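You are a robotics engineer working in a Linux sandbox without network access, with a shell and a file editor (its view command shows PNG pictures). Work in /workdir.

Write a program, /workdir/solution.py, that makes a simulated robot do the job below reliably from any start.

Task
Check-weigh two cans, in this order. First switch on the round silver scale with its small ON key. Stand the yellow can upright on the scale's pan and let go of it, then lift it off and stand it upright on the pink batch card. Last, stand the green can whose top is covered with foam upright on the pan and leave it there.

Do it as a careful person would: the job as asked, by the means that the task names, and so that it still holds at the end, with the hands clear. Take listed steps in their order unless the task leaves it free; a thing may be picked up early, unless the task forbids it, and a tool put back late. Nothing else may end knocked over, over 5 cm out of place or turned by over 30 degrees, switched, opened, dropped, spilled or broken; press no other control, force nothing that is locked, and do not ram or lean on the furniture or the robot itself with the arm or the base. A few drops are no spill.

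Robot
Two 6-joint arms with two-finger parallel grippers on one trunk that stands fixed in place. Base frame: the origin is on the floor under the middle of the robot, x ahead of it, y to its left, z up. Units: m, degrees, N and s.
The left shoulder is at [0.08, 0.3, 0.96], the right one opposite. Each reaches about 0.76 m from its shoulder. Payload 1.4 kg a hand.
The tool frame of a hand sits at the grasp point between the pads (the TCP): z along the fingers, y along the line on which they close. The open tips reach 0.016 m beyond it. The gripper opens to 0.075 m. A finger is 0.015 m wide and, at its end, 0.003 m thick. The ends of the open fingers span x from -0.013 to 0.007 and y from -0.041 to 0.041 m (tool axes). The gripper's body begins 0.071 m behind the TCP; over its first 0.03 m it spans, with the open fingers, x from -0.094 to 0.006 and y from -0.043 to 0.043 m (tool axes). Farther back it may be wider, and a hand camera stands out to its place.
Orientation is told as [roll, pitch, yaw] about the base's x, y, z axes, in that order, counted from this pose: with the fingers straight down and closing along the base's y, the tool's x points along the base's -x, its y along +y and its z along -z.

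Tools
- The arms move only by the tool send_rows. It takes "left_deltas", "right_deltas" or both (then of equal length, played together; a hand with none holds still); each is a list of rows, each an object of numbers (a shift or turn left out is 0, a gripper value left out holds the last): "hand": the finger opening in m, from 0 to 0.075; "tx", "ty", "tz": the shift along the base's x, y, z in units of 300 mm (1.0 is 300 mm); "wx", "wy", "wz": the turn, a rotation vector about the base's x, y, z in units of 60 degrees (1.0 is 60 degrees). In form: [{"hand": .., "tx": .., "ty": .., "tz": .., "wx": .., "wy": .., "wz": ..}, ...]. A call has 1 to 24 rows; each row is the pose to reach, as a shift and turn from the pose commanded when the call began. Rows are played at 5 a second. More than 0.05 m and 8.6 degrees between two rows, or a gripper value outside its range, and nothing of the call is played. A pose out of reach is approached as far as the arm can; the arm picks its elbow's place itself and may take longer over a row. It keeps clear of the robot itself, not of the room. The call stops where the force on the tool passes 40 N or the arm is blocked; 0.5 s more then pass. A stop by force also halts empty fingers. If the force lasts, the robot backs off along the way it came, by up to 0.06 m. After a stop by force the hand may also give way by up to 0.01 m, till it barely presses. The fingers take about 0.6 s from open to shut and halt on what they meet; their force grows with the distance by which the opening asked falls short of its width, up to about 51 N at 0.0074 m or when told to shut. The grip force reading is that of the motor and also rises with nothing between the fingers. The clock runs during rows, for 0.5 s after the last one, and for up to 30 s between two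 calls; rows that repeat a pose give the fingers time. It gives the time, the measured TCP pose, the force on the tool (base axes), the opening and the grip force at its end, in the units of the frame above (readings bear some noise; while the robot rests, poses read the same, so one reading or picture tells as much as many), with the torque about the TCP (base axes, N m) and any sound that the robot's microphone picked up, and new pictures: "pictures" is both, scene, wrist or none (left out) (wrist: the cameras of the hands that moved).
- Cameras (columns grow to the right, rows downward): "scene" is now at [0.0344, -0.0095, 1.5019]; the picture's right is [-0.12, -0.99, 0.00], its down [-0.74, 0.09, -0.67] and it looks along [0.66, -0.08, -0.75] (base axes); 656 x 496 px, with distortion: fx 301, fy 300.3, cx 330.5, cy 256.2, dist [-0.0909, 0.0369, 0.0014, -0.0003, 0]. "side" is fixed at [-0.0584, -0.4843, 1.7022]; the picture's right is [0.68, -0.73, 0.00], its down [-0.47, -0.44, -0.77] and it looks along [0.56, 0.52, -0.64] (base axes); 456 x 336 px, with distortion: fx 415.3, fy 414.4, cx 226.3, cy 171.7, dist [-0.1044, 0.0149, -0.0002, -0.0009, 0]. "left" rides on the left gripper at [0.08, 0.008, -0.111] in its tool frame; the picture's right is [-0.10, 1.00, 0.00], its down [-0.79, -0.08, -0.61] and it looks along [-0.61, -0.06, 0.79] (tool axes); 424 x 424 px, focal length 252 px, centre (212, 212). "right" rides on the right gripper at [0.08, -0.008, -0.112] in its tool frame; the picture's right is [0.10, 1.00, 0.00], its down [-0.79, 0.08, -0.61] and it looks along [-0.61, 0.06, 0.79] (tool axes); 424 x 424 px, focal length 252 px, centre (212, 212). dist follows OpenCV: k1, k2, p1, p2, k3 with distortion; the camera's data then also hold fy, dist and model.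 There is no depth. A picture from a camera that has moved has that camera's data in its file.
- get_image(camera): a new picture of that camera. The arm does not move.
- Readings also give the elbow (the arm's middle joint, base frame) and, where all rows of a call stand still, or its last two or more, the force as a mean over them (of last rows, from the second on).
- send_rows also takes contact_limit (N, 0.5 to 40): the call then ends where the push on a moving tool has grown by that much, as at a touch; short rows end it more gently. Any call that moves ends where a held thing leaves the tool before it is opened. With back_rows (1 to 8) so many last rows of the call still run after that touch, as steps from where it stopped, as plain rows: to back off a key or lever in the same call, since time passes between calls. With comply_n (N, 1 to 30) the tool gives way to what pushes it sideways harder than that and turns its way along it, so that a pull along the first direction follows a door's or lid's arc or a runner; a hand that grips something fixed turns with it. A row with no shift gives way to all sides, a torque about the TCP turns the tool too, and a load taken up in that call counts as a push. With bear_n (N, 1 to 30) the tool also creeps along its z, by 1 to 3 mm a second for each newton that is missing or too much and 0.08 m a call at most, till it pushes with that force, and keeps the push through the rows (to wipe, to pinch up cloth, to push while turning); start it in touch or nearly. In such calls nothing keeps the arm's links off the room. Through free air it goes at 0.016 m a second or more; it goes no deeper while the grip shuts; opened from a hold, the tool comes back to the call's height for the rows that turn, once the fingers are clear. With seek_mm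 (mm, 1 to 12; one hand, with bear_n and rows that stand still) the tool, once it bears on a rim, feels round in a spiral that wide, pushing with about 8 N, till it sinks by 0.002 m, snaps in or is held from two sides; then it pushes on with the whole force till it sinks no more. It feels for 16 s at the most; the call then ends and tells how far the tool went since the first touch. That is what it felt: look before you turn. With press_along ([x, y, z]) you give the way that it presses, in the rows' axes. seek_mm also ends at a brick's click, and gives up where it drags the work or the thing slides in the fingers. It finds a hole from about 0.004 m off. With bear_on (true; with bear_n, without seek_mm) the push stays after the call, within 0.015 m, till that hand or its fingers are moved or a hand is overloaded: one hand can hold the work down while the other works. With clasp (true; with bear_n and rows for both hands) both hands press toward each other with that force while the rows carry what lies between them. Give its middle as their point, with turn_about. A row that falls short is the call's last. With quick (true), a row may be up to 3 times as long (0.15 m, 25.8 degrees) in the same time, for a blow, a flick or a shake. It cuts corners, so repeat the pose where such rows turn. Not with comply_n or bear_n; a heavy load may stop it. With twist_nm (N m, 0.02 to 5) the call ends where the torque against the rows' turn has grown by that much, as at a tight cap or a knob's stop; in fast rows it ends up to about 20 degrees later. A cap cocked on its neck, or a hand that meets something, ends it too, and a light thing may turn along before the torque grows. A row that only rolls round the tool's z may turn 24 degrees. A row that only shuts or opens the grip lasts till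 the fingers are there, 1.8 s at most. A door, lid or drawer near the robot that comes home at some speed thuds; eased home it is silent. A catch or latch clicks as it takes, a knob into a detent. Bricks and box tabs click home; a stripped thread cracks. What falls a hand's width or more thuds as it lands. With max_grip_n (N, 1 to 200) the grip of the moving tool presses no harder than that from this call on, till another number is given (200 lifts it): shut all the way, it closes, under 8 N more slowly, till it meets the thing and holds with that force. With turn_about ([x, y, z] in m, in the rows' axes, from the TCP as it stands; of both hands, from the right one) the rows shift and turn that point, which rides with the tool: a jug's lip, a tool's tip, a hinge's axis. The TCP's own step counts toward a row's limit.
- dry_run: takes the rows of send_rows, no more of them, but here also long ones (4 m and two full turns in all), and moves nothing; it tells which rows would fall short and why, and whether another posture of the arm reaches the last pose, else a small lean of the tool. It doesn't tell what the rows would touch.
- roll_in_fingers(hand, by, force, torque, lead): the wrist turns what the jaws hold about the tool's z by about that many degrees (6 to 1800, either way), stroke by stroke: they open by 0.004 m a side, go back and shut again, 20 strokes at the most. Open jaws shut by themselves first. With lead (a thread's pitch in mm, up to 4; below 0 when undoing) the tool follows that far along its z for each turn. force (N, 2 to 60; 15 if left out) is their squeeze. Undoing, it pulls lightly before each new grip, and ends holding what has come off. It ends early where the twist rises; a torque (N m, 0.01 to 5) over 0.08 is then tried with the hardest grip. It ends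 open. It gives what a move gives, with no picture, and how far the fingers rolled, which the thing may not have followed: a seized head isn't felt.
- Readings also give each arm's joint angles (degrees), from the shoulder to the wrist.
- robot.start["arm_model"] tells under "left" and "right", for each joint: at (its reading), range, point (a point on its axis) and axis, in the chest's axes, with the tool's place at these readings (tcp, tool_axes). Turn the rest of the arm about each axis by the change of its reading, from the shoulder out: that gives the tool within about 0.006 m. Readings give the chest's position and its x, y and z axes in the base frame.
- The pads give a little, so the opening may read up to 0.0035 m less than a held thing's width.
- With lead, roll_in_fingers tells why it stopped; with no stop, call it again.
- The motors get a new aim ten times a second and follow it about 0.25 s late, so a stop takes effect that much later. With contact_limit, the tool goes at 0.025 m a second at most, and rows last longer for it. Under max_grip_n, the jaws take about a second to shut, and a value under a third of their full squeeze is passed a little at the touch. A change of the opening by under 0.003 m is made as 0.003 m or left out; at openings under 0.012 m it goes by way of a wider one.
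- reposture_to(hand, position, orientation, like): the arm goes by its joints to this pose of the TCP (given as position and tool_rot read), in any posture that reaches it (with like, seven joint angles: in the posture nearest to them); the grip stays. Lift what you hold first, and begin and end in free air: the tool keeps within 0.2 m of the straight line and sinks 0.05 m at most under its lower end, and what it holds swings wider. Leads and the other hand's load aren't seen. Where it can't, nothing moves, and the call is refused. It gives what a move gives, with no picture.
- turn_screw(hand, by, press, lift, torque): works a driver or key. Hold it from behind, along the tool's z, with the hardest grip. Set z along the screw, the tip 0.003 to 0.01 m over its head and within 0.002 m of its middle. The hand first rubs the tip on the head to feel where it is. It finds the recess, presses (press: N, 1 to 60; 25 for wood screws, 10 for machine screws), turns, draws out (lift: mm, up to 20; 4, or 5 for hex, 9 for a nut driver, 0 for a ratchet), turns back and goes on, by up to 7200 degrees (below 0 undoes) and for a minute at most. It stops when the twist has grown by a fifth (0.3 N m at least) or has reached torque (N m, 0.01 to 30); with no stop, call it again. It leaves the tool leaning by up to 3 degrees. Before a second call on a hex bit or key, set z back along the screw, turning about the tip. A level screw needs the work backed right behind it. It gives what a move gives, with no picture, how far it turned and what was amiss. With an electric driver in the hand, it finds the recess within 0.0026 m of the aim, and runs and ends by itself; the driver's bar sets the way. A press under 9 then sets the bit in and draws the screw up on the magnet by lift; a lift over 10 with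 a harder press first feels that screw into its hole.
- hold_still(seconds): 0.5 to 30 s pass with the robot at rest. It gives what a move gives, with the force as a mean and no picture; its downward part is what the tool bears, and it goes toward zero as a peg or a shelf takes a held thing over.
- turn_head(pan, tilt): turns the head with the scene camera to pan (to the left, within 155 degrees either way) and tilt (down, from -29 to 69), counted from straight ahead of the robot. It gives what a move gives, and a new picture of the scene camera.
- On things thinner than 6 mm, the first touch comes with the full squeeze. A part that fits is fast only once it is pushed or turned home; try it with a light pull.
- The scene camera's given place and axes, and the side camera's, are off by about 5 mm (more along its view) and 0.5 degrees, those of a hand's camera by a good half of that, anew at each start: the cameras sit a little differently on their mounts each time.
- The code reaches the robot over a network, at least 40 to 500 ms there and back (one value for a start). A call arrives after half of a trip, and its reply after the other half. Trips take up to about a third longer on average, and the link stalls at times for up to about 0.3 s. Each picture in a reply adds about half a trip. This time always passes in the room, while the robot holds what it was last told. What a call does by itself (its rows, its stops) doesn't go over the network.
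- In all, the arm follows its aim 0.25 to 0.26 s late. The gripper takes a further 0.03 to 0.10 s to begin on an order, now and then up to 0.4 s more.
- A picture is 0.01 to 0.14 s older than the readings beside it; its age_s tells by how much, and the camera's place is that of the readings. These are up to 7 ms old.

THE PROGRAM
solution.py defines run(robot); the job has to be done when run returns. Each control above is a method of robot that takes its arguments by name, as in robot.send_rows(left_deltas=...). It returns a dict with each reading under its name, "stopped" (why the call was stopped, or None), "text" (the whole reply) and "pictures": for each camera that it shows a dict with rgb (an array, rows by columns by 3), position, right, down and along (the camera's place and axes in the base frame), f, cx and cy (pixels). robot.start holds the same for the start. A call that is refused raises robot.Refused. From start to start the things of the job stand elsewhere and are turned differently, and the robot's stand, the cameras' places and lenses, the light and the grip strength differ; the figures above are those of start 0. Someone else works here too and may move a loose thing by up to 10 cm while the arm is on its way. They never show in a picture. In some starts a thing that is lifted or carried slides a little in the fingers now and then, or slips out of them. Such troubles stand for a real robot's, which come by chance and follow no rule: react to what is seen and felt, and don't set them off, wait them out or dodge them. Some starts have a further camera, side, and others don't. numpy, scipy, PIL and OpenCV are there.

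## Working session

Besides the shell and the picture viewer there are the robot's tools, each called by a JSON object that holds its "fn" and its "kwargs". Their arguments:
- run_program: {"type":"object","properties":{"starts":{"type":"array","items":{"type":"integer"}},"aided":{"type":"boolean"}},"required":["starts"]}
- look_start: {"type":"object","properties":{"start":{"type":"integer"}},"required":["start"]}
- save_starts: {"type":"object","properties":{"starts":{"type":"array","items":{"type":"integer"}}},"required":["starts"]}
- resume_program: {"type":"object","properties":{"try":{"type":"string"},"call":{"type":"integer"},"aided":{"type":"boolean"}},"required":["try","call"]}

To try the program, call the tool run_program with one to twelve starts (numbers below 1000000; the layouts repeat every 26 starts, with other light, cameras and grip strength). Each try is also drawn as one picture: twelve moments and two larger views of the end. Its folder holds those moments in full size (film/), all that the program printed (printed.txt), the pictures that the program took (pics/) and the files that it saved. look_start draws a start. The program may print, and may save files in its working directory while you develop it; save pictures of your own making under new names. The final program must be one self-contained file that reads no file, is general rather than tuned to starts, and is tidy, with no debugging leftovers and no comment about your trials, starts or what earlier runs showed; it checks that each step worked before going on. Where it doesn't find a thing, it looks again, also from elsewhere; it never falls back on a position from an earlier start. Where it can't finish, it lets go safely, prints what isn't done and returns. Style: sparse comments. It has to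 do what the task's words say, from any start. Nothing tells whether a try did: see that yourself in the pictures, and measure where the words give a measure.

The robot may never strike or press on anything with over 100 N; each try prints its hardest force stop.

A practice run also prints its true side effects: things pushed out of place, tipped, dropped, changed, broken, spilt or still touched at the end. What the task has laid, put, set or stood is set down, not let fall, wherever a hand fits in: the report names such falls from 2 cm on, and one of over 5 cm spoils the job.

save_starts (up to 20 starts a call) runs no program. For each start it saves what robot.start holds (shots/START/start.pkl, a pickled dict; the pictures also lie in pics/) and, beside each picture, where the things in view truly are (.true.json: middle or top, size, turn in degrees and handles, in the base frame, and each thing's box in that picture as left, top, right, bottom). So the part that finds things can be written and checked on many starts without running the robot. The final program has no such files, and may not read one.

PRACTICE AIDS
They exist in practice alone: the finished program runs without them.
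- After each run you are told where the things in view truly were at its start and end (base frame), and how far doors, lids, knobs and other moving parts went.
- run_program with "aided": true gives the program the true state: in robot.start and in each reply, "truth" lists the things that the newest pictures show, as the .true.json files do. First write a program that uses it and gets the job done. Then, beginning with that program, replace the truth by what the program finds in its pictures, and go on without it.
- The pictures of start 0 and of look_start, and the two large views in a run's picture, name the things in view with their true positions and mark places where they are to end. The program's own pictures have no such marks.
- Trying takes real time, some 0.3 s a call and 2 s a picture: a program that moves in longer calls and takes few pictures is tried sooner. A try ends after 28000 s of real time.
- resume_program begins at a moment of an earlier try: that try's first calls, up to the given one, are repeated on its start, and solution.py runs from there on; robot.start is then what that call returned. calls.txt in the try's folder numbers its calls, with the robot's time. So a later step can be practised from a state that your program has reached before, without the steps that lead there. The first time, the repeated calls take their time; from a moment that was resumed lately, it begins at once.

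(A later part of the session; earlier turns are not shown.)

```bash
cd /workdir && cat src/h_grasp.py src/i_scene.py src/j_job.py dev/dbg.py
```

```text
# ---------------------------------------------------------------- choosing grasps

TILTS = np.arange(50, 91, 5.0)
GRASP_HEIGHT, STAND_OFF, LIFT = 0.122, 0.085, 0.025
FINGERTIP, FINGERTIP_RADIUS = np.array([-0.003, 0.0, 0.006]), 0.01


def shifted(pose, ahead=0.0, up=0.0):
    """The pose moved along its heading and upward."""
    shift = np.asarray(ahead)[..., None] * unit(pose[..., 3]) + np.asarray(up)[..., None] * UP
    return pose + np.concatenate([shift, 0 * shift], -1)


def can_post(foot):
    return foot[0], foot[1], CAN_RADIUS, foot[2] + CAN_HEIGHT


def side_grasps(hand, feet, posts, tilts=TILTS, step=5):
    """For each place and tilt, the best pose to take or leave a can there, and its slack."""
    feet = np.atleast_2d(feet)
    turns = np.arange(-70, 71, step)
    towards = feet - shoulder(hand)
    poses = np.zeros((len(feet), len(tilts), len(turns), 6))
    poses[..., :3] = (feet + GRASP_HEIGHT * UP)[:, None, None]
    poses[..., 3] = np.degrees(np.arctan2(towards[:, 1], towards[:, 0]))[:, None, None] + turns
    poses[..., 4] = np.asarray(tilts)[:, None]
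    moves = [(0.006, -0.004), (0.004, LIFT), (-STAND_OFF / 2, 0), (-STAND_OFF, 0)]
    spare = np.min([slack(hand, shifted(poses, *move), posts) for move in moves], 0)
    value = np.minimum(spare, 0.028) + 0.05 * spare - 3e-5 * np.abs(turns)
    best = value.argmax(-1)[..., None]
    return (np.take_along_axis(poses, best[..., None], 2)[:, :, 0],
            np.take_along_axis(value, best, 2)[..., 0] - 5e-5 * np.abs(np.asarray(tilts) - 65))


def plan_move(foot, goal, posts, spots):
    """The hand, its grasp, and where to take the can: to the goal or, if no hand serves
    both ends well, to a free spot from where the goal can be served."""
    ends = {hand: side_grasps(hand, [foot, goal], posts) for hand in SIDE}

    def best(values):
        hand = max(SIDE, key=lambda h: values[h].max())
        return values[hand].max(), hand, ends[hand][0][0, values[hand].argmax()]

    value, hand, grasp = best({h: ends[h][1].min(0) for h in SIDE})
    if value < 0.018 and len(spots):
        between = {h: side_grasps(h, spots, posts, step=14)[1] for h in SIDE}
        there, onward = (np.max([np.minimum(between[h], ends[h][1][end]).max(1) for h in SIDE], 0)
                         for end in (0, 1))
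        detour = np.linalg.norm(spots - foot, axis=1) + np.linalg.norm(spots - goal, axis=1)
        worth = np.minimum(there, onward) + 0.2 * np.maximum(there, onward) - 0.01 * detour
        i = worth.argmax()
        if min(there[i], onward[i]) > value + 0.005:
            _, hand, grasp = best({h: np.minimum(between[h][i], ends[h][1][0]) for h in SIDE})
            return hand, grasp, spots[i], min(there[i], onward[i])
    return hand, grasp, None, value


def fingertip(poses):
    """The lowest point of the shut fingers' round end, from the TCP."""
    axes = axes_of(poses)
    down = -axes[..., 2, :] * [1, 0, 1]
    point = FINGERTIP + FINGERTIP_RADIUS * down / np.linalg.norm(down, axis=-1, keepdims=True)
    return (axes @ point[..., None])[..., 0]


def plan_press(key, pan, posts):
    """The hand and pose that put the shut fingers on the key, with the camera looking down
    on it from the side away from the pan."""
    angles = np.stack(np.meshgrid(np.arange(-90, 91, 5.0), np.arange(20, 56, 2.5),
                                  np.arange(-90, 91, 10.0)), -1).reshape(-1, 3)
    poses = np.c_[np.zeros((len(angles), 3)), angles]
    poses[:, :3] = key - fingertip(poses)
    sight = axes_of(poses) @ [0.54, 0, -0.84]
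    view = np.minimum(sight[:, 2], 0.62) - 0.3 * (sight[:, :2] @ (pan - key)[:2] > 0)
    poses, view = poses[view > 0.25], view[view > 0.25]
    options = []
    for hand in SIDE:
        spare = np.min([slack(hand, shifted(poses, up=up), posts, 0, 4) for up in (0, 0.05)], 0)
        value = np.minimum(spare, 0.03) - 1e-4 * poses[:, 4] + 0.02 * view
        options.append((value.max(), hand, poses[value.argmax()], spare[value.argmax()]))
    return max(options, key=lambda option: option[0])[1:]

# ---------------------------------------------------------------- what stands where

class Scene:
    """The places of the things, kept up to date from the head camera."""

    def __init__(self, robot, arms):
        self.robot, self.arms = robot, arms
        self.offset = np.zeros(3)
        self.cans, self.row = {}, []
        self.card = self.scale = self.board = None

    @property
    def pan(self):
        return np.r_[self.scale[:2], TABLE + PAN_HEIGHT]

    def view(self):
        view = View(KEEP(self.robot.get_image(camera="scene"), "scene", arms=self.arms)["pictures"]["scene"])
        view.position += self.offset
        for arm in self.arms.values():
            centres, radii = arm.balls()
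            view.hide(centres, radii + 0.006)
        return view

    def survey(self):
        """Find everything, turning the head elsewhere where something doesn't show."""
        for pan, tilt in [(0, 48), (-22, 48), (22, 48), (-10, 38), (-10, 58), (-45, 48), (45, 48)]:
            self.robot.turn_head(pan=pan, tilt=tilt)
            self.search(self.view())
            if not self.missing():
                break
        else:
            raise Failed("could not find " + " or ".join(self.missing()))
        middle = np.mean([self.pan, self.pan, *self.cans.values()], 0)
        self.robot.turn_head(pan=float(np.degrees(np.arctan2(middle[1], middle[0]))), tilt=48)
        self.search(self.view())

    def missing(self):
        things = {"the yellow can": self.cans.get("yellow"), "the foamy can": self.cans.get("green"),
                  "the scale": self.scale}
        return [name for name, place in things.items() if place is None]

    def search(self, view):
        middle, within = np.array([0.6, 0, TABLE]), np.array([0.35, 0.9])
        for colour in ("yellow", "green"):
            foot, score = find_can(view, colour, middle, within)
            SAY("search", colour, foot, score)
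            if score > {"yellow": 0.54, "green": 0.42}[colour]:
                self.cans[colour] = foot
                self.mask(view, foot)
        lids = [foot for foot in find_lids(view, middle, within)
                if all(np.linalg.norm(foot - can) > 0.05 for can in self.cans.values())]
        row = [foot for foot in lids if sum(abs(foot[0] - other[0]) < 0.025 for other in lids) > len(lids) / 2]
        self.row = sorted(row, key=lambda foot: -foot[1]) or self.row
        for foot in row:
            self.mask(view, foot)
        near = min([foot[0] - 0.01 for foot in self.row] or [can[0] - 0.1 for can in self.cans.values()] or [0.25])
        scale, score = find_scale(view, np.array([near + 0.25, 0, TABLE]), np.array([0.25, 0.9]))
        SAY("search scale", scale, score, "row", np.array(self.row)[:4, :2].tolist() if self.row else None)
        if score > 0.6:
            self.scale = scale
            self.board = find_board(view, self.pan)
        self.see_card(view)
        SAY("board", self.board, "card", self.card)

    @staticmethod
    def mask(view, foot):
        view.hide(foot + np.linspace(0.02, 0.14, 8)[:, None] * UP, np.full(8, CAN_RADIUS + 0.001))

    def see_card(self, view):
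        card, share = find_card(view)
        SAY("  card", card, share)
        if share > 0.22:
            self.card = card
        return share > 0.22

    def shift(self, change):
        """Bring the head camera's places into line with what a hand has measured."""
        change = np.r_[change[:2], 0]
        self.offset += change
        self.cans = {colour: foot + change for colour, foot in self.cans.items()}
        self.row = [foot + change for foot in self.row]
        self.scale = self.scale + change
        self.card = None if self.card is None else self.card + change
        self.board += change[0]

    def update(self, held=None):
        """Look again; gives the names of the things that were seen."""
        view, seen = self.view(), set()
        if held is not None:
            self.mask(view, self.cans[held])
        for colour in ("yellow", "green"):
            if colour == held:
                continue
            foot, score = find_can(view, colour, np.r_[self.cans[colour][:2], TABLE], 0.16)
            on_pan, pan_score = find_can(view, colour, self.pan, 0.045)
            SAY("  see", colour, foot, round(float(score), 2), on_pan, round(float(pan_score), 2))
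            if pan_score > score - 0.08 and on_pan is not None and np.linalg.norm(on_pan - self.pan) < 0.055:
                foot, score = on_pan, pan_score
            if score > 0.42:
                self.cans[colour] = foot
                seen.add(colour)
            self.mask(view, self.cans[colour])
        if self.see_card(view):
            seen.add("card")
        return seen

    def posts(self, without=None, scale_radius=0.09):
        """Everything in the way, as upright cylinders (x, y, radius, top)."""
        posts = [can_post(foot) for colour, foot in self.cans.items() if colour != without]
        posts += [(self.board + 5, 0, 5, TABLE + 0.1)]
        if scale_radius:
            posts += [(*(self.pan + BODY[0] * unit(self.scale[2]))[:2], scale_radius, self.pan[2])]
        if self.row:
            first, x = self.row[0], np.median([foot[0] for foot in self.row[:4]])
            unseen = [np.array([x, first[1] - 0.071 * i, TABLE]) for i in range(1, 7)]
            posts += [can_post(foot) for foot in self.row[:4]]
            posts += [can_post(foot) for foot in unseen
                      if all(np.linalg.norm(foot - other) > 0.03 for other in self.row[:4])]
            posts += [(first[0] - 0.045, first[1] + y, 0.015, TABLE + 0.06) for y in np.arange(0, 0.17, 0.04)]
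        return posts

    def free_spots(self, colour):
        """Places on the table where a can may wait."""
        near = min(foot[0] for foot in self.row[:1] + list(self.cans.values())) + 0.03
        spots = grid(np.array([near + 0.15, self.pan[1] + 0.25, TABLE]), np.array([0.15, 0.25]), 0.03)
        taken = self.posts(colour) + ([] if self.card is None else [(*self.card[:2], 0.06, 1)])
        return spots[gaps(spots[:, None] + 0.01 * UP, CAN_RADIUS, taken) > 0.03]

# ---------------------------------------------------------------- the job

def parking(hand):
    return np.array([0.24, 0.46 * SIDE[hand], 1.15, 35 * SIDE[hand], 50, 0])


class Job:
    def __init__(self, robot):
        self.robot = robot
        self.arms = {hand: Arm(robot, hand) for hand in SIDE}
        self.scene = Scene(robot, self.arms)

    def prepare(self):
        for hand, arm in self.arms.items():
            x, y = min(arm.pose[0], 0.27), arm.pose[1]
            park = parking(hand)
            arm.follow([[x, y, 1.035, 0, 8, 0], [0.26, (y + park[1]) / 2, 1.1, park[3] / 2, 35, 0], park],
                       keep_lead=False)
            arm.look()
        self.scene.survey()

    def park(self, arm):
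        if np.linalg.norm(arm.position - parking(arm.hand)[:3]) > 0.03:
            arm.travel(parking(arm.hand), self.scene.posts())

    def switch_on(self):
        scene = self.scene

        def plan():
            key = flat(ON_KEY[None] + TABLE * UP, scene.scale[None])[0, 0]
            posts = scene.posts(scale_radius=0) + [(*scene.pan[:2], PAN_RADIUS, TABLE + 0.026)]
            return key, *plan_press(key, scene.pan, posts)

        key, hand, pose, spare = plan()
        SAY("press", hand, pose, spare)
        arm = self.arms[hand]
        arm.grip(0.0)
        arm.travel(shifted(pose, -0.015, 0.075), scene.posts())
        found, points, score = measure_scale(arm.look(), scene.scale, 0.03)
        SAY("key", found, found - key, score)
        scene.shift(found - key)
        key, _, pose, spare = plan()
        for up in (0.04, 0.018):
            goal = shifted(np.r_[found - fingertip(pose), pose[3:]], up=up)
            arm.follow([goal], 0.05)
            arm.settle(goal)
            found, points, score = measure_scale(arm.look(), scene.scale, 0.012)
            SAY("key", found, found - key, score)
        goal = np.r_[found - fingertip(pose), pose[3:]]
        arm.settle(shifted(goal, up=0.012), 0.0012, 0.006)
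        SAY("goal", goal)
        arm.follow([np.r_[goal[:2], goal[2] - 0.025, arm.pose[3:]]], 0.02, contact_limit=7)
        arm.look()
        arm.follow([shifted(arm.pose, up=0.04)], 0.06)
        arm.look()
        arm.follow([shifted(arm.pose, -0.015, 0.03)], 0.06)
        self.park(arm)
        arm.grip(OPEN)

    def pick(self, arm, colour, grasp):
        scene = self.scene
        foot = scene.cans[colour]
        arm.travel(shifted(grasp, -STAND_OFF), scene.posts())
        for back in (0.048, 0.022):
            top, axis, score = measure_can(arm.look(), colour, foot, 0.13)
            foot = top - CAN_HEIGHT * axis
            ahead = unit(grasp[3])
            lean = Rotation.from_rotvec(-0.7 * (axis @ np.cross(UP, ahead)) * ahead).as_matrix()
            aim = pose_of(foot + GRASP_HEIGHT * axis, lean @ axes_of(grasp))
            aim[2] = np.clip(aim[2], grasp[2] - 0.003, grasp[2] + 0.012)
            SAY("can", foot, axis, round(float(score), 2), "aim", aim, "plan", grasp)
            foot = np.r_[aim[:2], scene.cans[colour][2]]
            arm.follow([shifted(aim, -back)], 0.06)
            arm.settle(shifted(aim, -back))
        arm.follow([shifted(aim, 0.004)], 0.04)
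        arm.settle(shifted(aim, 0.004), 0.003, 0.008, 1)
        arm.look()
        arm.grip(0.0, 4)
        arm.look()
        return arm.opening > 0.055

    def carry(self, arm, colour, goal):
        scene = self.scene
        foot, held = scene.cans[colour], arm.pose.copy()
        height, posts = held[2] - foot[2], np.array(scene.posts(colour))
        leave = side_grasps(arm.hand, goal, posts, [held[4]])[0][0, 0]
        leave = np.r_[goal[:2] + 0.004 * unit(leave[3])[:2], goal[2] + height, leave[3], held[4:]]

        def spare(poses):
            bottom = poses[..., 2:3] - height
            aside = np.hypot(poses[..., :1] - posts[:, 0], poses[..., 1:2] - posts[:, 1]) - posts[:, 2] - CAN_RADIUS
            room = np.maximum(aside, 1.6 * (bottom - posts[:, 3])).min(-1)
            return np.min([room, 1.6 * (bottom[..., 0] - TABLE), slack(arm.hand, poses, posts, 0.066)], 0)

        start, end = shifted(held, up=LIFT), shifted(leave, up=LIFT)
        path, least = route(start, end, spare, np.array([0.05, 0.05, 0.025, 15, 0, 0]),
                            lambda poses: (poses[..., 2] - height - TABLE - LIFT).clip(0) / 0.05)
        SAY("carry", path, least)
        arm.follow([start], 0.05)
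        arm.settle(start, 0.004, 0.004)
        arm.look()
        arm.follow(path[1:], 0.08)
        arm.settle(end, 0.002, 0.008)
        arm.look()
        scene.cans[colour] = goal + LIFT * UP
        scene.update(colour)
        SAY("leave", leave)
        arm.follow([shifted(leave, up=-0.03)], 0.02, contact_limit=6)
        arm.look()
        arm.grip(OPEN, 3)
        scene.cans[colour] = goal
        arm.look()
        arm.follow([shifted(arm.pose, -STAND_OFF, 0.004)], 0.06)
        arm.look()
        self.park(arm)

    def stand(self, colour, where):
        scene = self.scene
        for _ in range(4):
            goal = scene.pan if where == "pan" else np.r_[scene.card[:2], TABLE + 0.002]
            if np.linalg.norm(scene.cans[colour] - goal) < 0.02:
                return
            hand, grasp, spot, value = plan_move(scene.cans[colour], goal, scene.posts(colour),
                                                 scene.free_spots(colour))
            SAY("== move", colour, where, hand, grasp, spot, value)
            arm = self.arms[hand]
            if not self.pick(arm, colour, grasp):
                raise Failed("no grip")
            self.carry(arm, colour, goal if spot is None else spot)
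            scene.update()


def run(robot):
    job = Job(robot)
    job.prepare()
    job.switch_on()
    job.scene.update()
    job.stand("yellow", "pan")
    job.stand("yellow", "card")
    job.stand("green", "pan")


import pickle as _pk, time as _tm
np.set_printoptions(precision=4, suppress=True, linewidth=200)
_N=[0]
def SAY(*a):
    with open('log.txt','a') as f: print(*[round(float(x),4) if isinstance(x,(float,np.floating)) else x for x in a],file=f)
def LOG(arm, shifts, whole):
    r=arm.reply
    extra=[l for l in r['text'].split('\n') if not l.startswith(('t:','left_','right_','chest','head pan','truth')) and 'joints allow' not in l]
    SAY(f"   [{r['t']:.1f} {arm.hand[0]} n{len(shifts)}]",(arm.pose[:3]*1000).round(1),arm.pose[3:].round().astype(int),'lead',((arm.aim[0]-arm.position)*1000).round().astype(int),'F',arm.force.round().astype(int),'w',round(arm.opening*1000,1),round(r[arm.hand+'_finger_force']),'' if whole else 'STOP %s'%r['stopped'],extra or '')
def KEEP(reply, tag, arm=None, arms=None):
    d=dict(reply); d['pictures']={c:dict(p) for c,p in (reply.get('pictures') or {}).items()}
    d['arms']={a.hand:dict(position=a.position,axes=a.axes,opening=a.opening,shift=a.camera.shift) for a in ([arm] if arm else arms.values())}
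    _pk.dump(d,open(f'r{_N[0]:03d}_{tag}.pkl','wb'))
    T=[f"{t['name'][:5]} {t['centre']} {t['tilt']}" for t in (reply.get('truth') or []) if t['name'] in ('pilsner can','foamy dark ale can','batch card')]
    SAY('   pic',_N[0],tag,'; '.join(T)); _N[0]+=1
    return reply
```

```bash
cd /workdir && cat src/e_view.py src/f_find.py src/g_hand.py dev/lib.py dev/ed.py dev/build.sh
```

```text
# ---------------------------------------------------------------- pictures

def search(score, start, spread, first=2000, size=80, rounds=45):
    """The best parameters near start, and their score, by differential evolution."""
    rng = np.random.default_rng(0)
    pool = start + spread * rng.uniform(-1, 1, (first, len(start)))
    value = score(pool)
    best = np.argsort(-value)[:size]
    pool, value = pool[best], value[best]
    for turn in range(rounds):
        leaders = np.argsort(-value)[rng.integers(max(3, size // 2 - turn), size=size)]
        a, b = pool[rng.integers(size, size=(2, size))]
        fresh = pool[leaders] + rng.uniform(0.1, 0.8, (size, 1)) * (a - b)
        fresh_value = score(fresh)
        better = fresh_value > value
        pool[better], value[better] = fresh[better], fresh_value[better]
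    return pool[value.argmax()], value.max()


def sample(image, pixels):
    flat = pixels.reshape(-1, 2).astype(np.float32)
    rows = np.resize(flat, (len(flat) // 512 + 1, 512, 2))
    found = cv2.remap(image, rows, None, cv2.INTER_LINEAR).reshape(-1, *image.shape[2:])
    return found[:len(flat)].reshape(pixels.shape[:-1] + image.shape[2:])


def polyline(corners, parts):
    """Points along the legs between the corners, and the legs' directions."""
    corners = np.asarray(corners, float)
    legs = np.repeat(np.diff(corners, axis=0), parts, 0)
    t = np.concatenate([(np.arange(n) + 0.5) / n for n in np.broadcast_to(parts, len(corners) - 1)])
    points = np.repeat(corners[:-1], parts, 0) + t[:, None] * legs
    return points, legs / np.linalg.norm(legs, axis=1, keepdims=True)


def placed(points, parameters):
    """Points turned about the origin and shifted, for rows of (x, y, z, rotation vector)."""
    turns = Rotation.from_rotvec(parameters[:, 3:], degrees=True).as_matrix()
    return points @ turns.transpose(0, 2, 1) + parameters[:, None, :3]


class View:
    """A picture and its camera. Colours are logs: brightness, red/green and blue/green."""

    def __init__(self, picture):
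        self.position = np.array(picture["position"], float)
        self.axes = np.array([picture[key] for key in ("right", "down", "along")], float)
        self.focal = picture["f"], picture.get("fy", picture["f"])
        self.centre = picture["cx"], picture["cy"]
        self.dist = [float(k) for k in picture.get("dist", np.zeros(5))]
        self.rgb = rgb = cv2.GaussianBlur(picture["rgb"].astype(np.float32), (0, 0), 0.7)
        red, green, blue = np.log(rgb + 4).transpose(2, 0, 1)
        self.colour = np.dstack([(red + green + blue) / 3, red - green, blue - green])
        grey = (np.abs(self.colour[..., 1:]).max(-1) < 0.25) & (rgb.max(-1) < 240) & (rgb.min(-1) > 25)
        self.colour -= np.median(self.colour[grey], 0) if grey.any() else 0
        self.colour[rgb.min(-1) > 232, 1:] = 0
        self.exposed = (rgb.max(-1) < 247).astype(np.float32)
        self.clear = np.ones(rgb.shape[:2], np.float32)
        self.slopes = {}

    def pixels(self, points):
        local = (points - self.position).astype(np.float32) @ self.axes.T.astype(np.float32)
        depth = local[..., 2].clip(0.01)
        x, y = local[..., 0] / depth, local[..., 1] / depth
        if any(self.dist):
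            k1, k2, p1, p2, _ = self.dist
            r = np.minimum(x * x + y * y, 3)
            k = 1 + r * (k1 + k2 * r)
            x, y = (x * k + 2 * p1 * x * y + p2 * (r + 2 * x * x),
                    y * k + 2 * p2 * x * y + p1 * (r + 2 * y * y))
        return np.stack([self.focal[0] * x + self.centre[0], self.focal[1] * y + self.centre[1]], -1)

    def at(self, image, points):
        return sample(image, self.pixels(points))

    def hide(self, centres, radii):
        """Leave the picture behind these balls out of account."""
        depths = (centres - self.position) @ self.axes[2]
        for pixel, radius, depth in zip(self.pixels(centres), radii, depths):
            if depth > 0.05 and np.abs(pixel).max() < 2000:
                size = self.focal[0] * radius / depth
                cv2.circle(self.clear, tuple(int(p) for p in pixel), int(size + 1), 0, -1)

    def across(self, points, ahead):
        """Pixels of points on a curve, and its normals there, from points just ahead on it."""
        pixels = self.pixels(points)
        step = self.pixels(ahead) - pixels
        step /= np.hypot(step[..., :1], step[..., 1:]) + 1e-9
        return pixels, step[..., ::-1] * np.float32([1, -1])

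    def edges(self, pixels, normals, blur=1.0, full=0.06):
        """How clearly an edge runs through each pixel, from 0 to 1."""
        if blur not in self.slopes:
            smooth = cv2.GaussianBlur(self.colour * np.float32([0.7, 1, 1]), (0, 0), blur)
            gx, gy = (cv2.Sobel(smooth, -1, *order, scale=blur / 8) for order in ((1, 0), (0, 1)))
            self.slopes[blur] = np.dstack([dot(gx, gx), dot(gx, gy), dot(gy, gy)])
        xx, xy, yy = np.moveaxis(sample(self.slopes[blur], pixels), -1, 0)
        nx, ny = normals[..., 0], normals[..., 1]
        normal = (xx * nx * nx + 2 * xy * nx * ny + yy * ny * ny).clip(0)
        strength = np.sqrt((normal - 3 * (xx + yy - normal)).clip(0))
        return strength / (strength + full)

# ---------------------------------------------------------------- finding things

def ramp(value, low, high):
    return ((value - low) / (high - low)).clip(0, 1)


def paint(view, name):
    """How much each pixel looks like the named colour, from 0 to 1."""
    light, red, blue = np.moveaxis(view.colour, -1, 0)
    if name == "yellow":
        return ramp(-blue - 2.2 * red.clip(0.05), 0.08, 0.26) * ramp(red, -0.08, -0.02)
    if name == "blue":
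        return ramp(blue - red, 0.42, 0.62) * ramp(blue, 0.22, 0.32)
    if name == "purple":
        return ramp(red, 0.03, 0.1) * ramp(blue - 0.6 * red, -0.07, 0) * ramp(light, 0.4, 0)
    if name == "pink":
        return ramp(red, 0.07, 0.16) * ramp(blue - 0.15 * red, -0.02, 0.03) * ramp(light, -0.4, -0.1)
    if name == "green":
        return ramp(red, -0.05, -0.11) * ramp(blue, 0.03, -0.01) * ramp(blue, -0.2, -0.12) * view.exposed
    cream = ramp(blue, -0.015, -0.045) * ramp(blue, -0.2, -0.14) * ramp(red, 0.09, 0.05) * view.exposed
    if name == "foam":
        grain = cv2.medianBlur(np.abs(light - cv2.GaussianBlur(light, (0, 0), 2)), 5)
        return cream * ramp(grain, 0.02, 0.04)
    return cream


def ring(radius, height, angles):
    return np.asarray(radius)[..., None] * unit(angles) + np.asarray(height)[..., None] * UP


def seen_mean(values, seen):
    """The mean over the points in sight; with few of them it tends to zero."""
    return dot(values, seen) / (seen.sum(-1) + 0.15 * seen.shape[-1]) * 1.15


class CanModel:
    """Rates places of a can in one picture; a place is the middle of the can's foot."""

    def __init__(self, view, colour, close_up=False):
        self.view = view
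        names = ["yellow", "blue"] if colour == "yellow" else ["green", "purple", "foam" if close_up else "cream"]
        paints = [paint(view, name) for name in names]
        self.own = np.max(paints, 0)
        if close_up:
            self.own = cv2.morphologyEx(cv2.medianBlur(self.own, 3), cv2.MORPH_CLOSE, np.ones((9, 9)))
        self.maps = np.dstack([paints[0], self.own, view.clear])

    def facing(self, feet):
        towards = self.view.position - feet
        return (np.degrees(np.arctan2(towards[:, 1], towards[:, 0]))[:, None],
                np.degrees(np.arccos(CAN_RADIUS / np.hypot(*towards[:, :2].T).clip(0.04)))[:, None])

    def colours(self, feet):
        """The share of the can's colours on its side, less that beside it."""
        bearing, half = self.facing(feet)
        turn, height = (a.ravel() for a in np.meshgrid(np.linspace(-0.75, 0.75, 5),
                                                       np.linspace(0.02, 0.135, 6)))
        side = feet[:, None] + ring(CAN_RADIUS, height, bearing + half * turn)
        main, own, seen = np.moveaxis(self.view.at(self.maps, side), -1, 0)
        beside = feet[:, None] + ring(0.043, height[::2], bearing + half * np.resize([1, -1], 15))
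        spill = self.view.at(self.own, beside).mean(1)
        return seen_mean(own, seen) * ramp(seen_mean(main, seen), 0, 0.1) - 0.4 * spill

    def outline(self, feet):
        """Points round the can's outline, and points just ahead of them."""
        bearing, half = self.facing(feet)
        heights, arc = np.linspace(0.012, 0.14, 16), np.linspace(-60, 60, 8)
        top = 180 - arc if self.view.position[2] > feet[0, 2] + 0.2 else arc
        return [np.concatenate([ring(CAN_RADIUS, heights + step / 1000, bearing + half),
                                ring(CAN_RADIUS, heights - step / 1000, bearing - half),
                                ring(LID_RADIUS + 0.001, CAN_HEIGHT,
                                     bearing + top + step * np.sign(top[0])),
                                ring(CAN_RADIUS - 0.002, 0.004, bearing + arc + step)], 1)
                for step in (0, 2)]

    def edges(self, feet, leans=None, blur=1.0, spill=0.3):
        points, ahead = (p if leans is None else p @ leans for p in self.outline(feet))
        pixels, normals = self.view.across(feet[:, None] + points, feet[:, None] + ahead)
        outside, inside = (sample(self.own, pixels + way * 2.5 * blur * normals) for way in (-1, 1))
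        clarity = 0.7 * self.view.edges(pixels, normals, blur) + 0.15 * inside - spill * outside
        return seen_mean(clarity, sample(self.view.clear, pixels))


def foam(view, feet):
    """How creamy the tops of cans at these places are, from 0 to 1; bare lids are neutral."""
    top = feet[:, None] + ring(np.resize([0.008, 0.018], 18), CAN_HEIGHT, np.arange(0, 360, 20.0))
    cream = paint(view, "cream") * ramp(view.colour[..., 1], -0.06, -0.03)
    return seen_mean(view.at(cream, top), view.at(view.clear * view.exposed, top))


def grid(middle, within, step):
    """Places on a level square."""
    x, y = (np.arange(m - w, m + w, step) for m, w in zip(middle, np.broadcast_to(within, 2)))
    return np.stack(np.meshgrid(x, y, middle[2]), -1).reshape(-1, 3)


def peaks(places, value, least, most):
    """The best places, no nearer to each other than two cans can stand."""
    value, found = value.copy(), []
    while value.max() > least and len(found) < most:
        found.append(places[value.argmax()])
        value[np.linalg.norm(places - found[-1], axis=1) < 0.056] = 0
    return found


def find_can(view, colour, middle, within):
    """The yellow or the foam-topped green can in a head picture: its foot, and a score."""
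    model, feet = CanModel(view, colour), grid(middle, within, 0.007)

    def topped(places):
        return ramp(foam(view, places), 0.3, 0.7) if colour == "green" else np.ones(len(places))

    def rate(xy):
        places = np.c_[xy, np.full(len(xy), middle[2])]
        return model.edges(places) + 0.3 * model.colours(places)

    best = None, 0.0
    for first in peaks(feet, model.colours(feet) * topped(feet), 0.25, 3):
        xy, score = search(rate, first[:2], np.array([0.025, 0.015]), 400, 20, 14)
        foot = np.r_[xy, middle[2]]
        if score > best[1] and topped(foot[None])[0] > 0.5:
            best = foot, score
    return best


def find_lids(view, middle, within):
    """The feet of green cans with bare lids, also where they hide each other's sides."""
    model, feet = CanModel(view, "green"), grid(middle, within, 0.004)
    bearing, _ = model.facing(feet)
    green = model.maps[..., 0]
    collar = view.at(green, feet[:, None] + ring(0.031, 0.143, bearing + np.linspace(-70, 70, 7))).mean(1)
    feet, collar = feet[collar > 0.3], collar[collar > 0.3]
    if not len(feet):
        return []
    angles = np.arange(0, 360, 18.0)
    lid = view.at(green, feet[:, None] + ring(0.02, CAN_HEIGHT, angles)).mean(1)
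    rim = view.edges(*view.across(*(feet[:, None] + ring(LID_RADIUS, CAN_HEIGHT, angles + step)
                                    for step in (0, 2)))).mean(1)
    return peaks(feet, rim * collar * (1 - 2 * lid), 0.2, 12)


def flat(points, parameters):
    """Points turned about the vertical and shifted, for rows of (x, y, yaw)."""
    ahead, across = unit(parameters[:, 2:]), unit(parameters[:, 2:] + 90)
    shift = np.c_[parameters[:, :2], 0 * parameters[:, 0]][:, None]
    return shift + points[:, :1] * ahead + points[:, 1:2] * across + points[:, 2:] * UP


def blobs(view, image, height, smooth, least, most=4):
    """The strongest patches of an image, as places on a level plane."""
    x, y = np.meshgrid(np.arange(0.25, 0.95, 0.003), np.arange(-0.9, 0.9, 0.003))
    level = view.at(image, np.dstack([x, y, 0 * x + height]))
    level = cv2.GaussianBlur(level, (0, 0), smooth / 0.003) - cv2.GaussianBlur(level, (0, 0), smooth / 0.001)
    peaks = (level == ndimage.maximum_filter(level, 9)) & (level > least)
    return np.c_[x[peaks], y[peaks]][np.argsort(-level[peaks])[:most]]


def find_board(view, middle):
    """How far ahead the wooden board at the back of the table begins."""
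    _, red, blue = np.moveaxis(view.colour, -1, 0)
    wood = ramp(red, 0.14, 0.2) * ramp(blue, -0.1, -0.18)
    x, y = np.meshgrid(middle[0] + np.arange(0, 0.4, 0.003), middle[1] + np.arange(-0.1, 0.4, 0.02))
    hits = view.at(wood, np.dstack([x, y, 0 * x + TABLE])) > 0.5
    return np.median(np.where(hits, x, x.max()).min(1))


def find_card(view):
    """The pink card in a head picture: (x, y, yaw), and the share of it that shows."""
    pink = paint(view, "pink")
    maps = np.dstack([pink, (pink - 0.3) * np.maximum(view.clear, pink)])
    x, y = np.meshgrid(np.linspace(-0.48, 0.48, 25), np.linspace(-0.467, 0.467, 15))
    sheet = np.c_[np.c_[x.ravel(), y.ravel()] * CARD_SIZE, np.full(x.size, TABLE + 0.002)]
    fits = [search(lambda p: view.at(maps[..., 1], flat(sheet, p)).mean(1), np.r_[xy, 0],
                   np.array([0.055, 0.055, 90]), 800, 30, 20)
            for xy in blobs(view, pink, TABLE, 0.015, 0.12, 3)]
    if not fits:
        return None, 0.0
    card, _ = max(fits, key=lambda fit: fit[1])
    return card, view.at(pink, flat(sheet, card[None])).mean()


def circle(centre, radius, count):
    angles = np.arange(count) * 360 / count
    return centre + radius * unit(angles), unit(angles + 90)


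def rectangle(centre, half):
    return polyline(centre + half * [[1, 1, 0], [-1, 1, 0], [-1, -1, 0], [1, -1, 0], [1, 1, 0]], [3, 5, 3, 5])


class ScaleModel:
    """Rates poses of the scale. Its frame stands on the table under the pan, x to the display."""

    def __init__(self, view):
        self.view = view
        self.greenness = -view.colour[..., 1] - view.colour[..., 2]
        keys = [ON_KEY, ON_KEY * [1, -1, 1]]
        curves = [circle(PAN_HEIGHT * UP, PAN_RADIUS, 32), rectangle(DISPLAY, DISPLAY_HALF),
                  *(circle(key, KEY_RADIUS, 8) for key in keys)]
        points, directions = (np.concatenate(part) for part in zip(*curves))
        patches = [rectangle(DISPLAY, DISPLAY_HALF + [d, d, 0]) for d in (-0.003, 0.003)]
        patches += [circle(key, radius, 4) for radius in (0.004, 0.012) for key in keys]
        self.points = np.concatenate([points, points + 0.001 * directions, *(p for p, _ in patches)])

    def rate(self, points, blur=1.0):
        view, light = self.view, self.view.colour[..., 0]
        curve, ahead, glass, frame, keys, round_keys = np.split(points, [64, 128, 144, 160, 168], 1)
        pixels, normals = view.across(curve, ahead)
        edges = seen_mean(view.edges(pixels, normals, blur), sample(view.clear, pixels))
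        green = ramp(view.at(self.greenness, glass) - view.at(self.greenness, frame), 0, 0.12)
        dark = ramp(view.at(light, round_keys) - view.at(light, keys), 0, 0.4)
        return (edges + 0.3 * seen_mean(green, view.at(view.clear, glass))
                + 0.15 * seen_mean(dark, view.at(view.clear, keys)))


def find_scale(view, middle, within):
    """The scale, with nothing on its pan, in a head picture: (x, y, yaw), and a score."""
    model, places = ScaleModel(view), grid(middle, within, 0.004)
    light, red, blue = np.moveaxis(view.colour, -1, 0)
    rough = np.abs(cv2.GaussianBlur(light, (0, 0), 1) - cv2.GaussianBlur(light, (0, 0), 2))
    plain = ramp(np.maximum(np.abs(red - 0.02), np.abs(blue)), 0.11, 0.06) * ramp(rough, 0.06, 0.015)
    table = np.maximum(ramp(blue - red, 0.06, 0.14) * ramp(red, -0.02, -0.06), 1 - view.exposed)
    angles = np.arange(0, 360, 15.0)
    disc, round_it = ring(np.resize([0.02, 0.045, 0.045], 24), PAN_HEIGHT, angles), ring(0.125, 0.0, angles)
    body = [unit(angles + step) * BODY_HALF + BODY + TABLE * UP for step in (0, 1)]
    places = places[view.at(cv2.blur(plain, (9, 9)), places + PAN_HEIGHT * UP) > 0.4]
    if not len(places):
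        return None, 0.0

    def setting(where):
        return view.at(plain, where[:, None] + disc).mean(1) * ramp(
            view.at(table, where[:, None] + round_it).mean(1), -0.3, 0.3)

    def rate(p):
        outline = view.edges(*view.across(*(flat(points, p) for points in body)), blur=1.5).mean(1)
        return (model.rate(flat(model.points + TABLE * UP, p)) + 0.5 * outline
                + 0.5 * setting(np.c_[p[:, :2], np.full(len(p), TABLE)]) - 0.5)

    rim = [places[:, None] + ring(PAN_RADIUS, PAN_HEIGHT, angles + step) for step in (0, 1)]
    pixels, normals = view.across(*rim)
    value = seen_mean(view.edges(pixels, normals), sample(view.clear, pixels)) * setting(places)
    fits = [search(rate, np.r_[place[:2], 0], np.array([0.008, 0.008, 180]), 2500, 40, 20)
            for place in peaks(places, value, 0.08, 5)]
    return max(fits, key=lambda fit: fit[1], default=(None, 0.0))

# ---------------------------------------------------------------- the hand cameras

FINGER = np.array([(-0.035, 0, -0.03), (-0.011, 0, 0.009), (0.0075, 0, 0.012), (0.0075, 0.002, 0.012),
                   (0.0084, 0.006, -0.0155), (0.007, 0.02, -0.045), (0.007, 0.025, -0.06),
                   (-0.06, 0, -0.06)])


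class HandCamera:
    """A hand's camera. The fingers in its pictures tell where it really sits."""

    def __init__(self, picture, position, axes):
        view = View(picture)
        self.place, self.axes = (view.position - position) @ axes, view.axes @ axes
        self.shift, self.sureness = np.zeros(3), 0.0

    def view(self, picture, opening):
        """The picture without the gripper, and the tool's position and axes as it was taken."""
        view = View(picture)
        axes = view.axes.T @ self.axes
        position = view.position - axes @ self.place
        if opening > 0.06:
            self.calibrate(view, position, axes, opening)
        view.position -= axes @ self.shift
        for side in (1, -1):
            finger = view.pixels(position + (FINGER + [0, opening / 2, 0]) * [1, side, 1] @ axes.T)
            cv2.fillPoly(view.clear, [finger.round().astype(np.int32)], 0)
        view.clear[280:] = 0
        view.clear = cv2.erode(view.clear, np.ones((7, 7)))
        return view, position, axes

    def calibrate(self, view, position, axes, opening):
        points, directions = polyline(FINGER[:6] + [0, opening / 2, 0], [8, 2, 2, 7, 7])
        points, directions = (np.r_[p, p * [1, -1, 1]] for p in (points, directions))
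        outward = 1.5 * np.repeat([1, -1], len(points) // 2)[:, None]

        def rate(shifts):
            moved = position + (points + shifts[:, None]) @ axes.T
            pixels, normals = view.across(moved, moved + 0.002 * directions @ axes.T)
            outside, inside = (sample(view.colour[..., 0], pixels + way * outward * normals)
                               for way in (1, -1))
            return np.tanh((outside - inside) / 0.6).mean(1) - 0.01 * dot(shifts, shifts) / 0.005 ** 2

        shift, sureness = search(rate, np.zeros(3), np.full(3, 0.009), 1500, 30, 25)
        if sureness > max(0.5, self.sureness):
            self.shift, self.sureness = shift, sureness


def measure_scale(view, scale, within):
    """The scale as the hand sees it: its ON key, its pose (shift, turn about the key), and a score."""
    model = ScaleModel(view)
    key = flat(ON_KEY[None] + TABLE * UP, scale[None])[0, 0]
    points = flat(model.points + TABLE * UP, scale[None])[0] - key
    spread = np.array([within, within, 0.015, 5, 5, 6])

    def rate(blur):
        return lambda p: model.rate(key + placed(points, p), blur) - 0.012 * dot(p / spread, p / spread)

    rough, _ = search(rate(2.5), np.zeros(6), spread, 5000, 100, 30)
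    pose, score = search(rate(1.0), rough, np.array([0.005, 0.005, 0.005, 3, 3, 3]), 1000, 60, 40)
    return key + pose[:3], key + placed(points, pose[None])[0], score


def measure_can(view, colour, foot, within):
    """The can as the hand sees it: the middle of its top, its axis, and a score."""
    model, pivot = CanModel(view, colour, close_up=True), 0.1 * UP
    feet = grid(foot, within, 0.006)
    feet = feet[np.linalg.norm((feet - view.position)[:, :2], axis=1) > 0.07]
    spread = np.array([0.015, 0.015, 0.014, 6, 6])

    def posed(p):
        leans = Rotation.from_rotvec(np.c_[p[:, 3:], 0 * p[:, 0]], degrees=True).as_matrix().transpose(0, 2, 1)
        return p[:, :3] + pivot - pivot @ leans, leans

    def rate(blur):
        def score(p):
            places, leans = posed(p)
            odd = (p[:, 2:] - [foot[2], 0, 0]) / spread[2:]
            astray = ramp(np.linalg.norm(p[:, :2] - foot[:2], axis=1), 0.015, 0.04)
            return (model.edges(places, leans, blur, 0.7) + 0.2 * model.colours(places)
                    - 0.015 * dot(odd, odd) - 0.06 * astray)
        return score

    nearness = 0.1 / np.linalg.norm((feet - view.position)[:, :2], axis=1)
    fits = []
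    for first in [foot, *peaks(feet, (model.colours(feet) - 0.3) * nearness, 0, 2)]:
        rough, _ = search(rate(2.5), np.r_[first, 0, 0], spread, 3000, 60, 10)
        fits.append(search(rate(1.2), rough, 0.5 * spread, 1500, 60, 35))
    pose, score = max(fits, key=lambda fit: fit[1])
    (place,), (lean,) = posed(pose[None])
    return place + CAN_HEIGHT * lean[2], lean[2], score
import sys; sys.path.insert(0,'/workdir/dev')
import glob as _g
from show import *; from cam import *; from kin import read_pose
def SAY(*a): pass
def LOG(*a): pass
def KEEP(r,*a,**k): return r
def NOTE(*a,**k): pass
for _f in sorted(_g.glob('/workdir/src/*.py')): exec(compile(open(_f).read(),_f,'exec'))
np.set_printoptions(precision=4, suppress=True, linewidth=200)
ALL=[x.split('/')[-1] for x in sorted(_g.glob('/workdir/runs/00[456]*'))]
CAMAX={'left':np.array([[-0.0978,0.9952,0.0007],[-0.7865,-0.0768,-0.6128],[-0.6098,-0.0604,0.7902]]),'right':np.array([[0.0972,0.9953,0.0011],[-0.7864,0.0775,-0.6128],[-0.61,0.0587,0.7902]])}
def toolpic(c,h):
    d=dict(c); d['position']=np.array([.08,.008*SIDE[h],-.1124]); d['right'],d['down'],d['along']=CAMAX[h]; return d
def dots(im,px,col,k=1):
    for x,y in np.reshape(px,(-1,2)):
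        if abs(x)<3000 and abs(y)<3000: cv2.circle(im,(int(round((x+.5)*k-.5)),int(round((y+.5)*k-.5))),1,col,-1)
def rep(f,*pairs):
    p='/workdir/src/'+f; s=open(p).read()
    for a,b in zip(pairs[::2],pairs[1::2]):
        assert s.count(a)==1,(s.count(a),a)
        s=s.replace(a,b)
    open(p,'w').write(s)
def swap(f,a,b,new):
    p='/workdir/src/'+f; s=open(p).read(); i=s.index(a); j=s.index(b,i+1) if b else len(s)
    open(p,'w').write(s[:i]+new+s[j:])
#!/bin/bash
cd /workdir; cat src/*.py dev/dbg.py > solution.py; python3 -c "import ast;ast.parse(open('solution.py').read())"
```

View /workdir/start0/pics/000_scene.png

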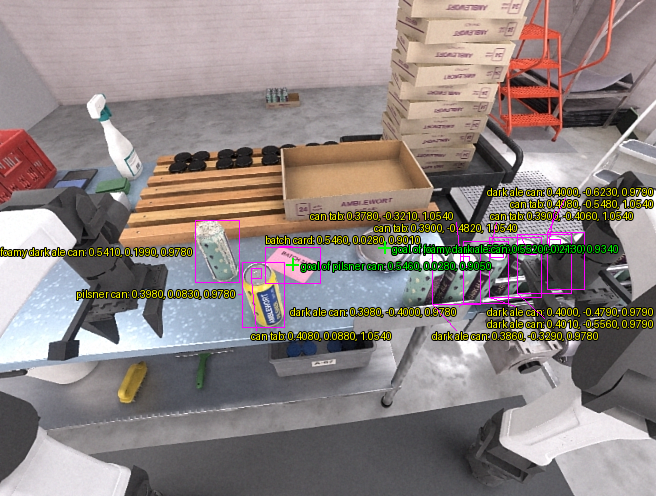

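```bash
cd /workdir && dev/build.sh && cat dev/mock.py && ls runs
```

```text
"""kinematic mock: checks row limits and reach"""
import pickle, json, glob, numpy as np, runpy, sys, os, time
from scipy.spatial.transform import Rotation as Ro
class Refused(Exception): pass
class Mock:
    Refused=Refused
    def __init__(s,k,ns):
        s.ns=ns; s.start=pickle.load(open(f'/workdir/shots/{k}/start.pkl','rb'))
        s.truth=[t for f in glob.glob(f'/workdir/shots/{k}/pics/*.true.json') for t in json.load(open(f))['things']]
        s.start['truth']=s.truth; s.st=dict(s.start); s.t=0; s.calls=0
        s.P={h:(np.array(s.start[h+'_position']),Ro.from_euler('xyz',s.start[h+'_tool_rot'],degrees=True).as_matrix()*[-1,1,-1]) for h in ('left','right')}
    def reply(s,text=''):
        r=dict(s.st); r['t']=s.t; r['text']=text; s.calls+=1
        for h,(p,R) in s.P.items():
            r[h+'_position']=list(p); r[h+'_tool_rot']=list(Ro.from_matrix(R*[-1,1,-1]).as_euler('xyz',degrees=True))
        return r
    def send_rows(s,left_deltas=None,right_deltas=None,**kw):
        text=''
        for h,rows in (('left',left_deltas),('right',right_deltas)):
            if not rows: continue
            if not 1<=len(rows)<=24: raise Refused('rows')
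            p0,R0=s.P[h]; p,R=p0,R0
            for r in rows:
                p1=p0+.3*np.array([r.get(k,0) for k in ('tx','ty','tz')]); R1=Ro.from_rotvec(60*np.array([r.get(k,0) for k in ('wx','wy','wz')]),degrees=True).as_matrix()@R0
                if np.linalg.norm(p1-p)>.05 or np.degrees(Ro.from_matrix(R1@R.T).magnitude())>8.6: raise Refused('step')
                q,m,_,_=s.ns['posture'](h,p1,R1)
                if m<0 or (q<s.ns['JOINT_LOW']).any() or (q>s.ns['JOINT_HIGH']).any(): text='out of reach'; print('   OUT OF REACH',h,p1,q.round(),m); break
                p,R=p1,R1
                if 'hand' in r: s.st[h+'_gripper_width']=r['hand']
            s.P[h]=(p,R); s.t+=.2*len(rows)+.7
        return s.reply(text)
    def get_image(s,camera): return s.reply()
    def turn_head(s,pan,tilt): return s.reply()
    def hold_still(s,seconds): s.t+=seconds; return s.reply()
if __name__=='__main__':
    os.makedirs('/tmp/mock',exist_ok=True); os.chdir('/tmp/mock')
    for k in map(int,sys.argv[1:]):
        ns=runpy.run_path('/workdir/solution.py'); m=Mock(k,ns); t=time.time(); ns['run'](m); print(k,'ok',round(m.t),m.calls,'cpu',round(time.time()-t,1))
003_start0
004_start5
005_start10
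005_start16
005_start19
005_start2
005_start20
005_start22
005_start3
005_start30
006_start10
006_start19
006_start2
006_start20
006_start3
```

{"fn": "run_program", "kwargs": {"starts": [0], "aided": true}}

```text
start 0: the program crashed; ended at 138 s after 98 calls; force stops 0; side effects: sample can tipped; picture: runs/007_start0/film.png
truly, at the start (base frame, m): scale power key middle [0.576, -0.295, 0.924], slid to -0.0 (shut 0.0, open 0.002); pilsner can middle [0.398, 0.083, 0.978], turned -63.0 degrees; scale pan top [0.552, -0.213, 0.934], turned -90.0 degrees; batch card middle [0.546, 0.028, 0.901], turned -127.0 degrees; foamy dark ale can middle [0.541, 0.199, 0.978], turned 24.0 degrees; can tab middle [0.39, -0.482, 1.054], turned to -0.0 degrees (shut 0.0, open 85.0); can tab middle [0.39, -0.406, 1.054], turned to -0.0 degrees (shut 0.0, open 85.0); dark ale can middle [0.4, -0.479, 0.979], turned 26.0 degrees; dark ale can middle [0.398, -0.4, 0.978], turned 38.0 degrees; can tab middle [0.408, -0.548, 1.054], turned to -0.0 degrees (shut 0.0, open 85.0); dark ale can middle [0.401, -0.556, 0.979], turned -74.0 degrees; can tab middle [0.378, -0.321, 1.054], turned to -0.0 degrees (shut 0.0, open 85.0); dark ale can middle [0.386, -0.329, 0.978], turned 5.0 degrees; can tab middle [0.391, -0.627, 1.054], turned to -0.0 degrees (shut 0.0, open 85.0); can tab middle [0.408, 0.088, 1.054], turned to -0.0 degrees (shut 0.0, open 85.0); dark ale can middle [0.4, -0.623, 0.979], turned 172.0 degrees
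truly, at the end (base frame, m): scale power key middle [0.576, -0.295, 0.924], slid to -0.0 (shut 0.0, open 0.002); pilsner can middle [0.389, -0.074, 0.933], turned -177.0 degrees; scale pan top [0.552, -0.213, 0.934], turned -90.0 degrees; batch card middle [0.546, 0.028, 0.901], turned -127.0 degrees; foamy dark ale can middle [0.541, 0.199, 0.978], turned 24.0 degrees; digital scale middle [0.566, -0.23, 0.917], turned 41.0 degrees; scale zero key middle [0.63, -0.248, 0.924], slid to -0.0 (shut 0.0, open 0.002); can tab middle [0.4, -0.267, 1.054], turned to -0.0 degrees (shut 0.0, open 85.0); dark ale can middle [0.392, -0.259, 0.978], turned 125.0 degrees; can tab middle [0.378, -0.321, 1.054], turned to -0.0 degrees (shut 0.0, open 85.0); dark ale can middle [0.386, -0.329, 0.978], turned 5.0 degrees; empty tray middle [0.812, -0.171, 0.979], turned -89.0 degrees; can tab middle [0.376, 0.001, 0.939], turned to 0.0 degrees (shut 0.0, open 85.0); dark ale can middle [0.4, -0.479, 0.979], turned 26.0 degrees; can tab middle [0.408, -0.548, 1.054], turned to -0.0 degrees (shut 0.0, open 85.0); dark ale can middle [0.401, -0.556, 0.979], turned -74.0 degrees
truly, parts that move: scale power key slides from 0 (shut) to 2 (open) mm: -0 at the start, -0 to 0.4 on the way, -0 at the end; can tab turns from 0 (shut) to 85 (open) degrees: -0 at the start, -0 to -0 on the way, -0 at the end; can tab turns from 0 (shut) to 85 (open) degrees: -0 at the start, -0 to -0 on the way, -0 at the end; can tab turns from 0 (shut) to 85 (open) degrees: -0 at the start, -0 to -0 on the way, -0 at the end; can tab turns from 0 (shut) to 85 (open) degrees: -0 at the start, -0 to -0 on the way, -0 at the end; can tab turns from 0 (shut) to 85 (open) degrees: -0 at the start, -0 to -0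 on the way, -0 at the end; can tab turns from 0 (shut) to 85 (open) degrees: -0 at the start, -0 to -0 on the way, -0 at the end; can tab turns from 0 (shut) to 85 (open) degrees: -0 at the start, -0 to -0 on the way, -0 at the end
Traceback (most recent call last):
  File "solution.py", line 1053, in run
    job.stand("yellow", "card")
    ~~~~~~~~~^^^^^^^^^^^^^^^^^^
  File "solution.py", line 1042, in stand
    raise Failed("no grip")
<run_path>.Failed: no grip
```

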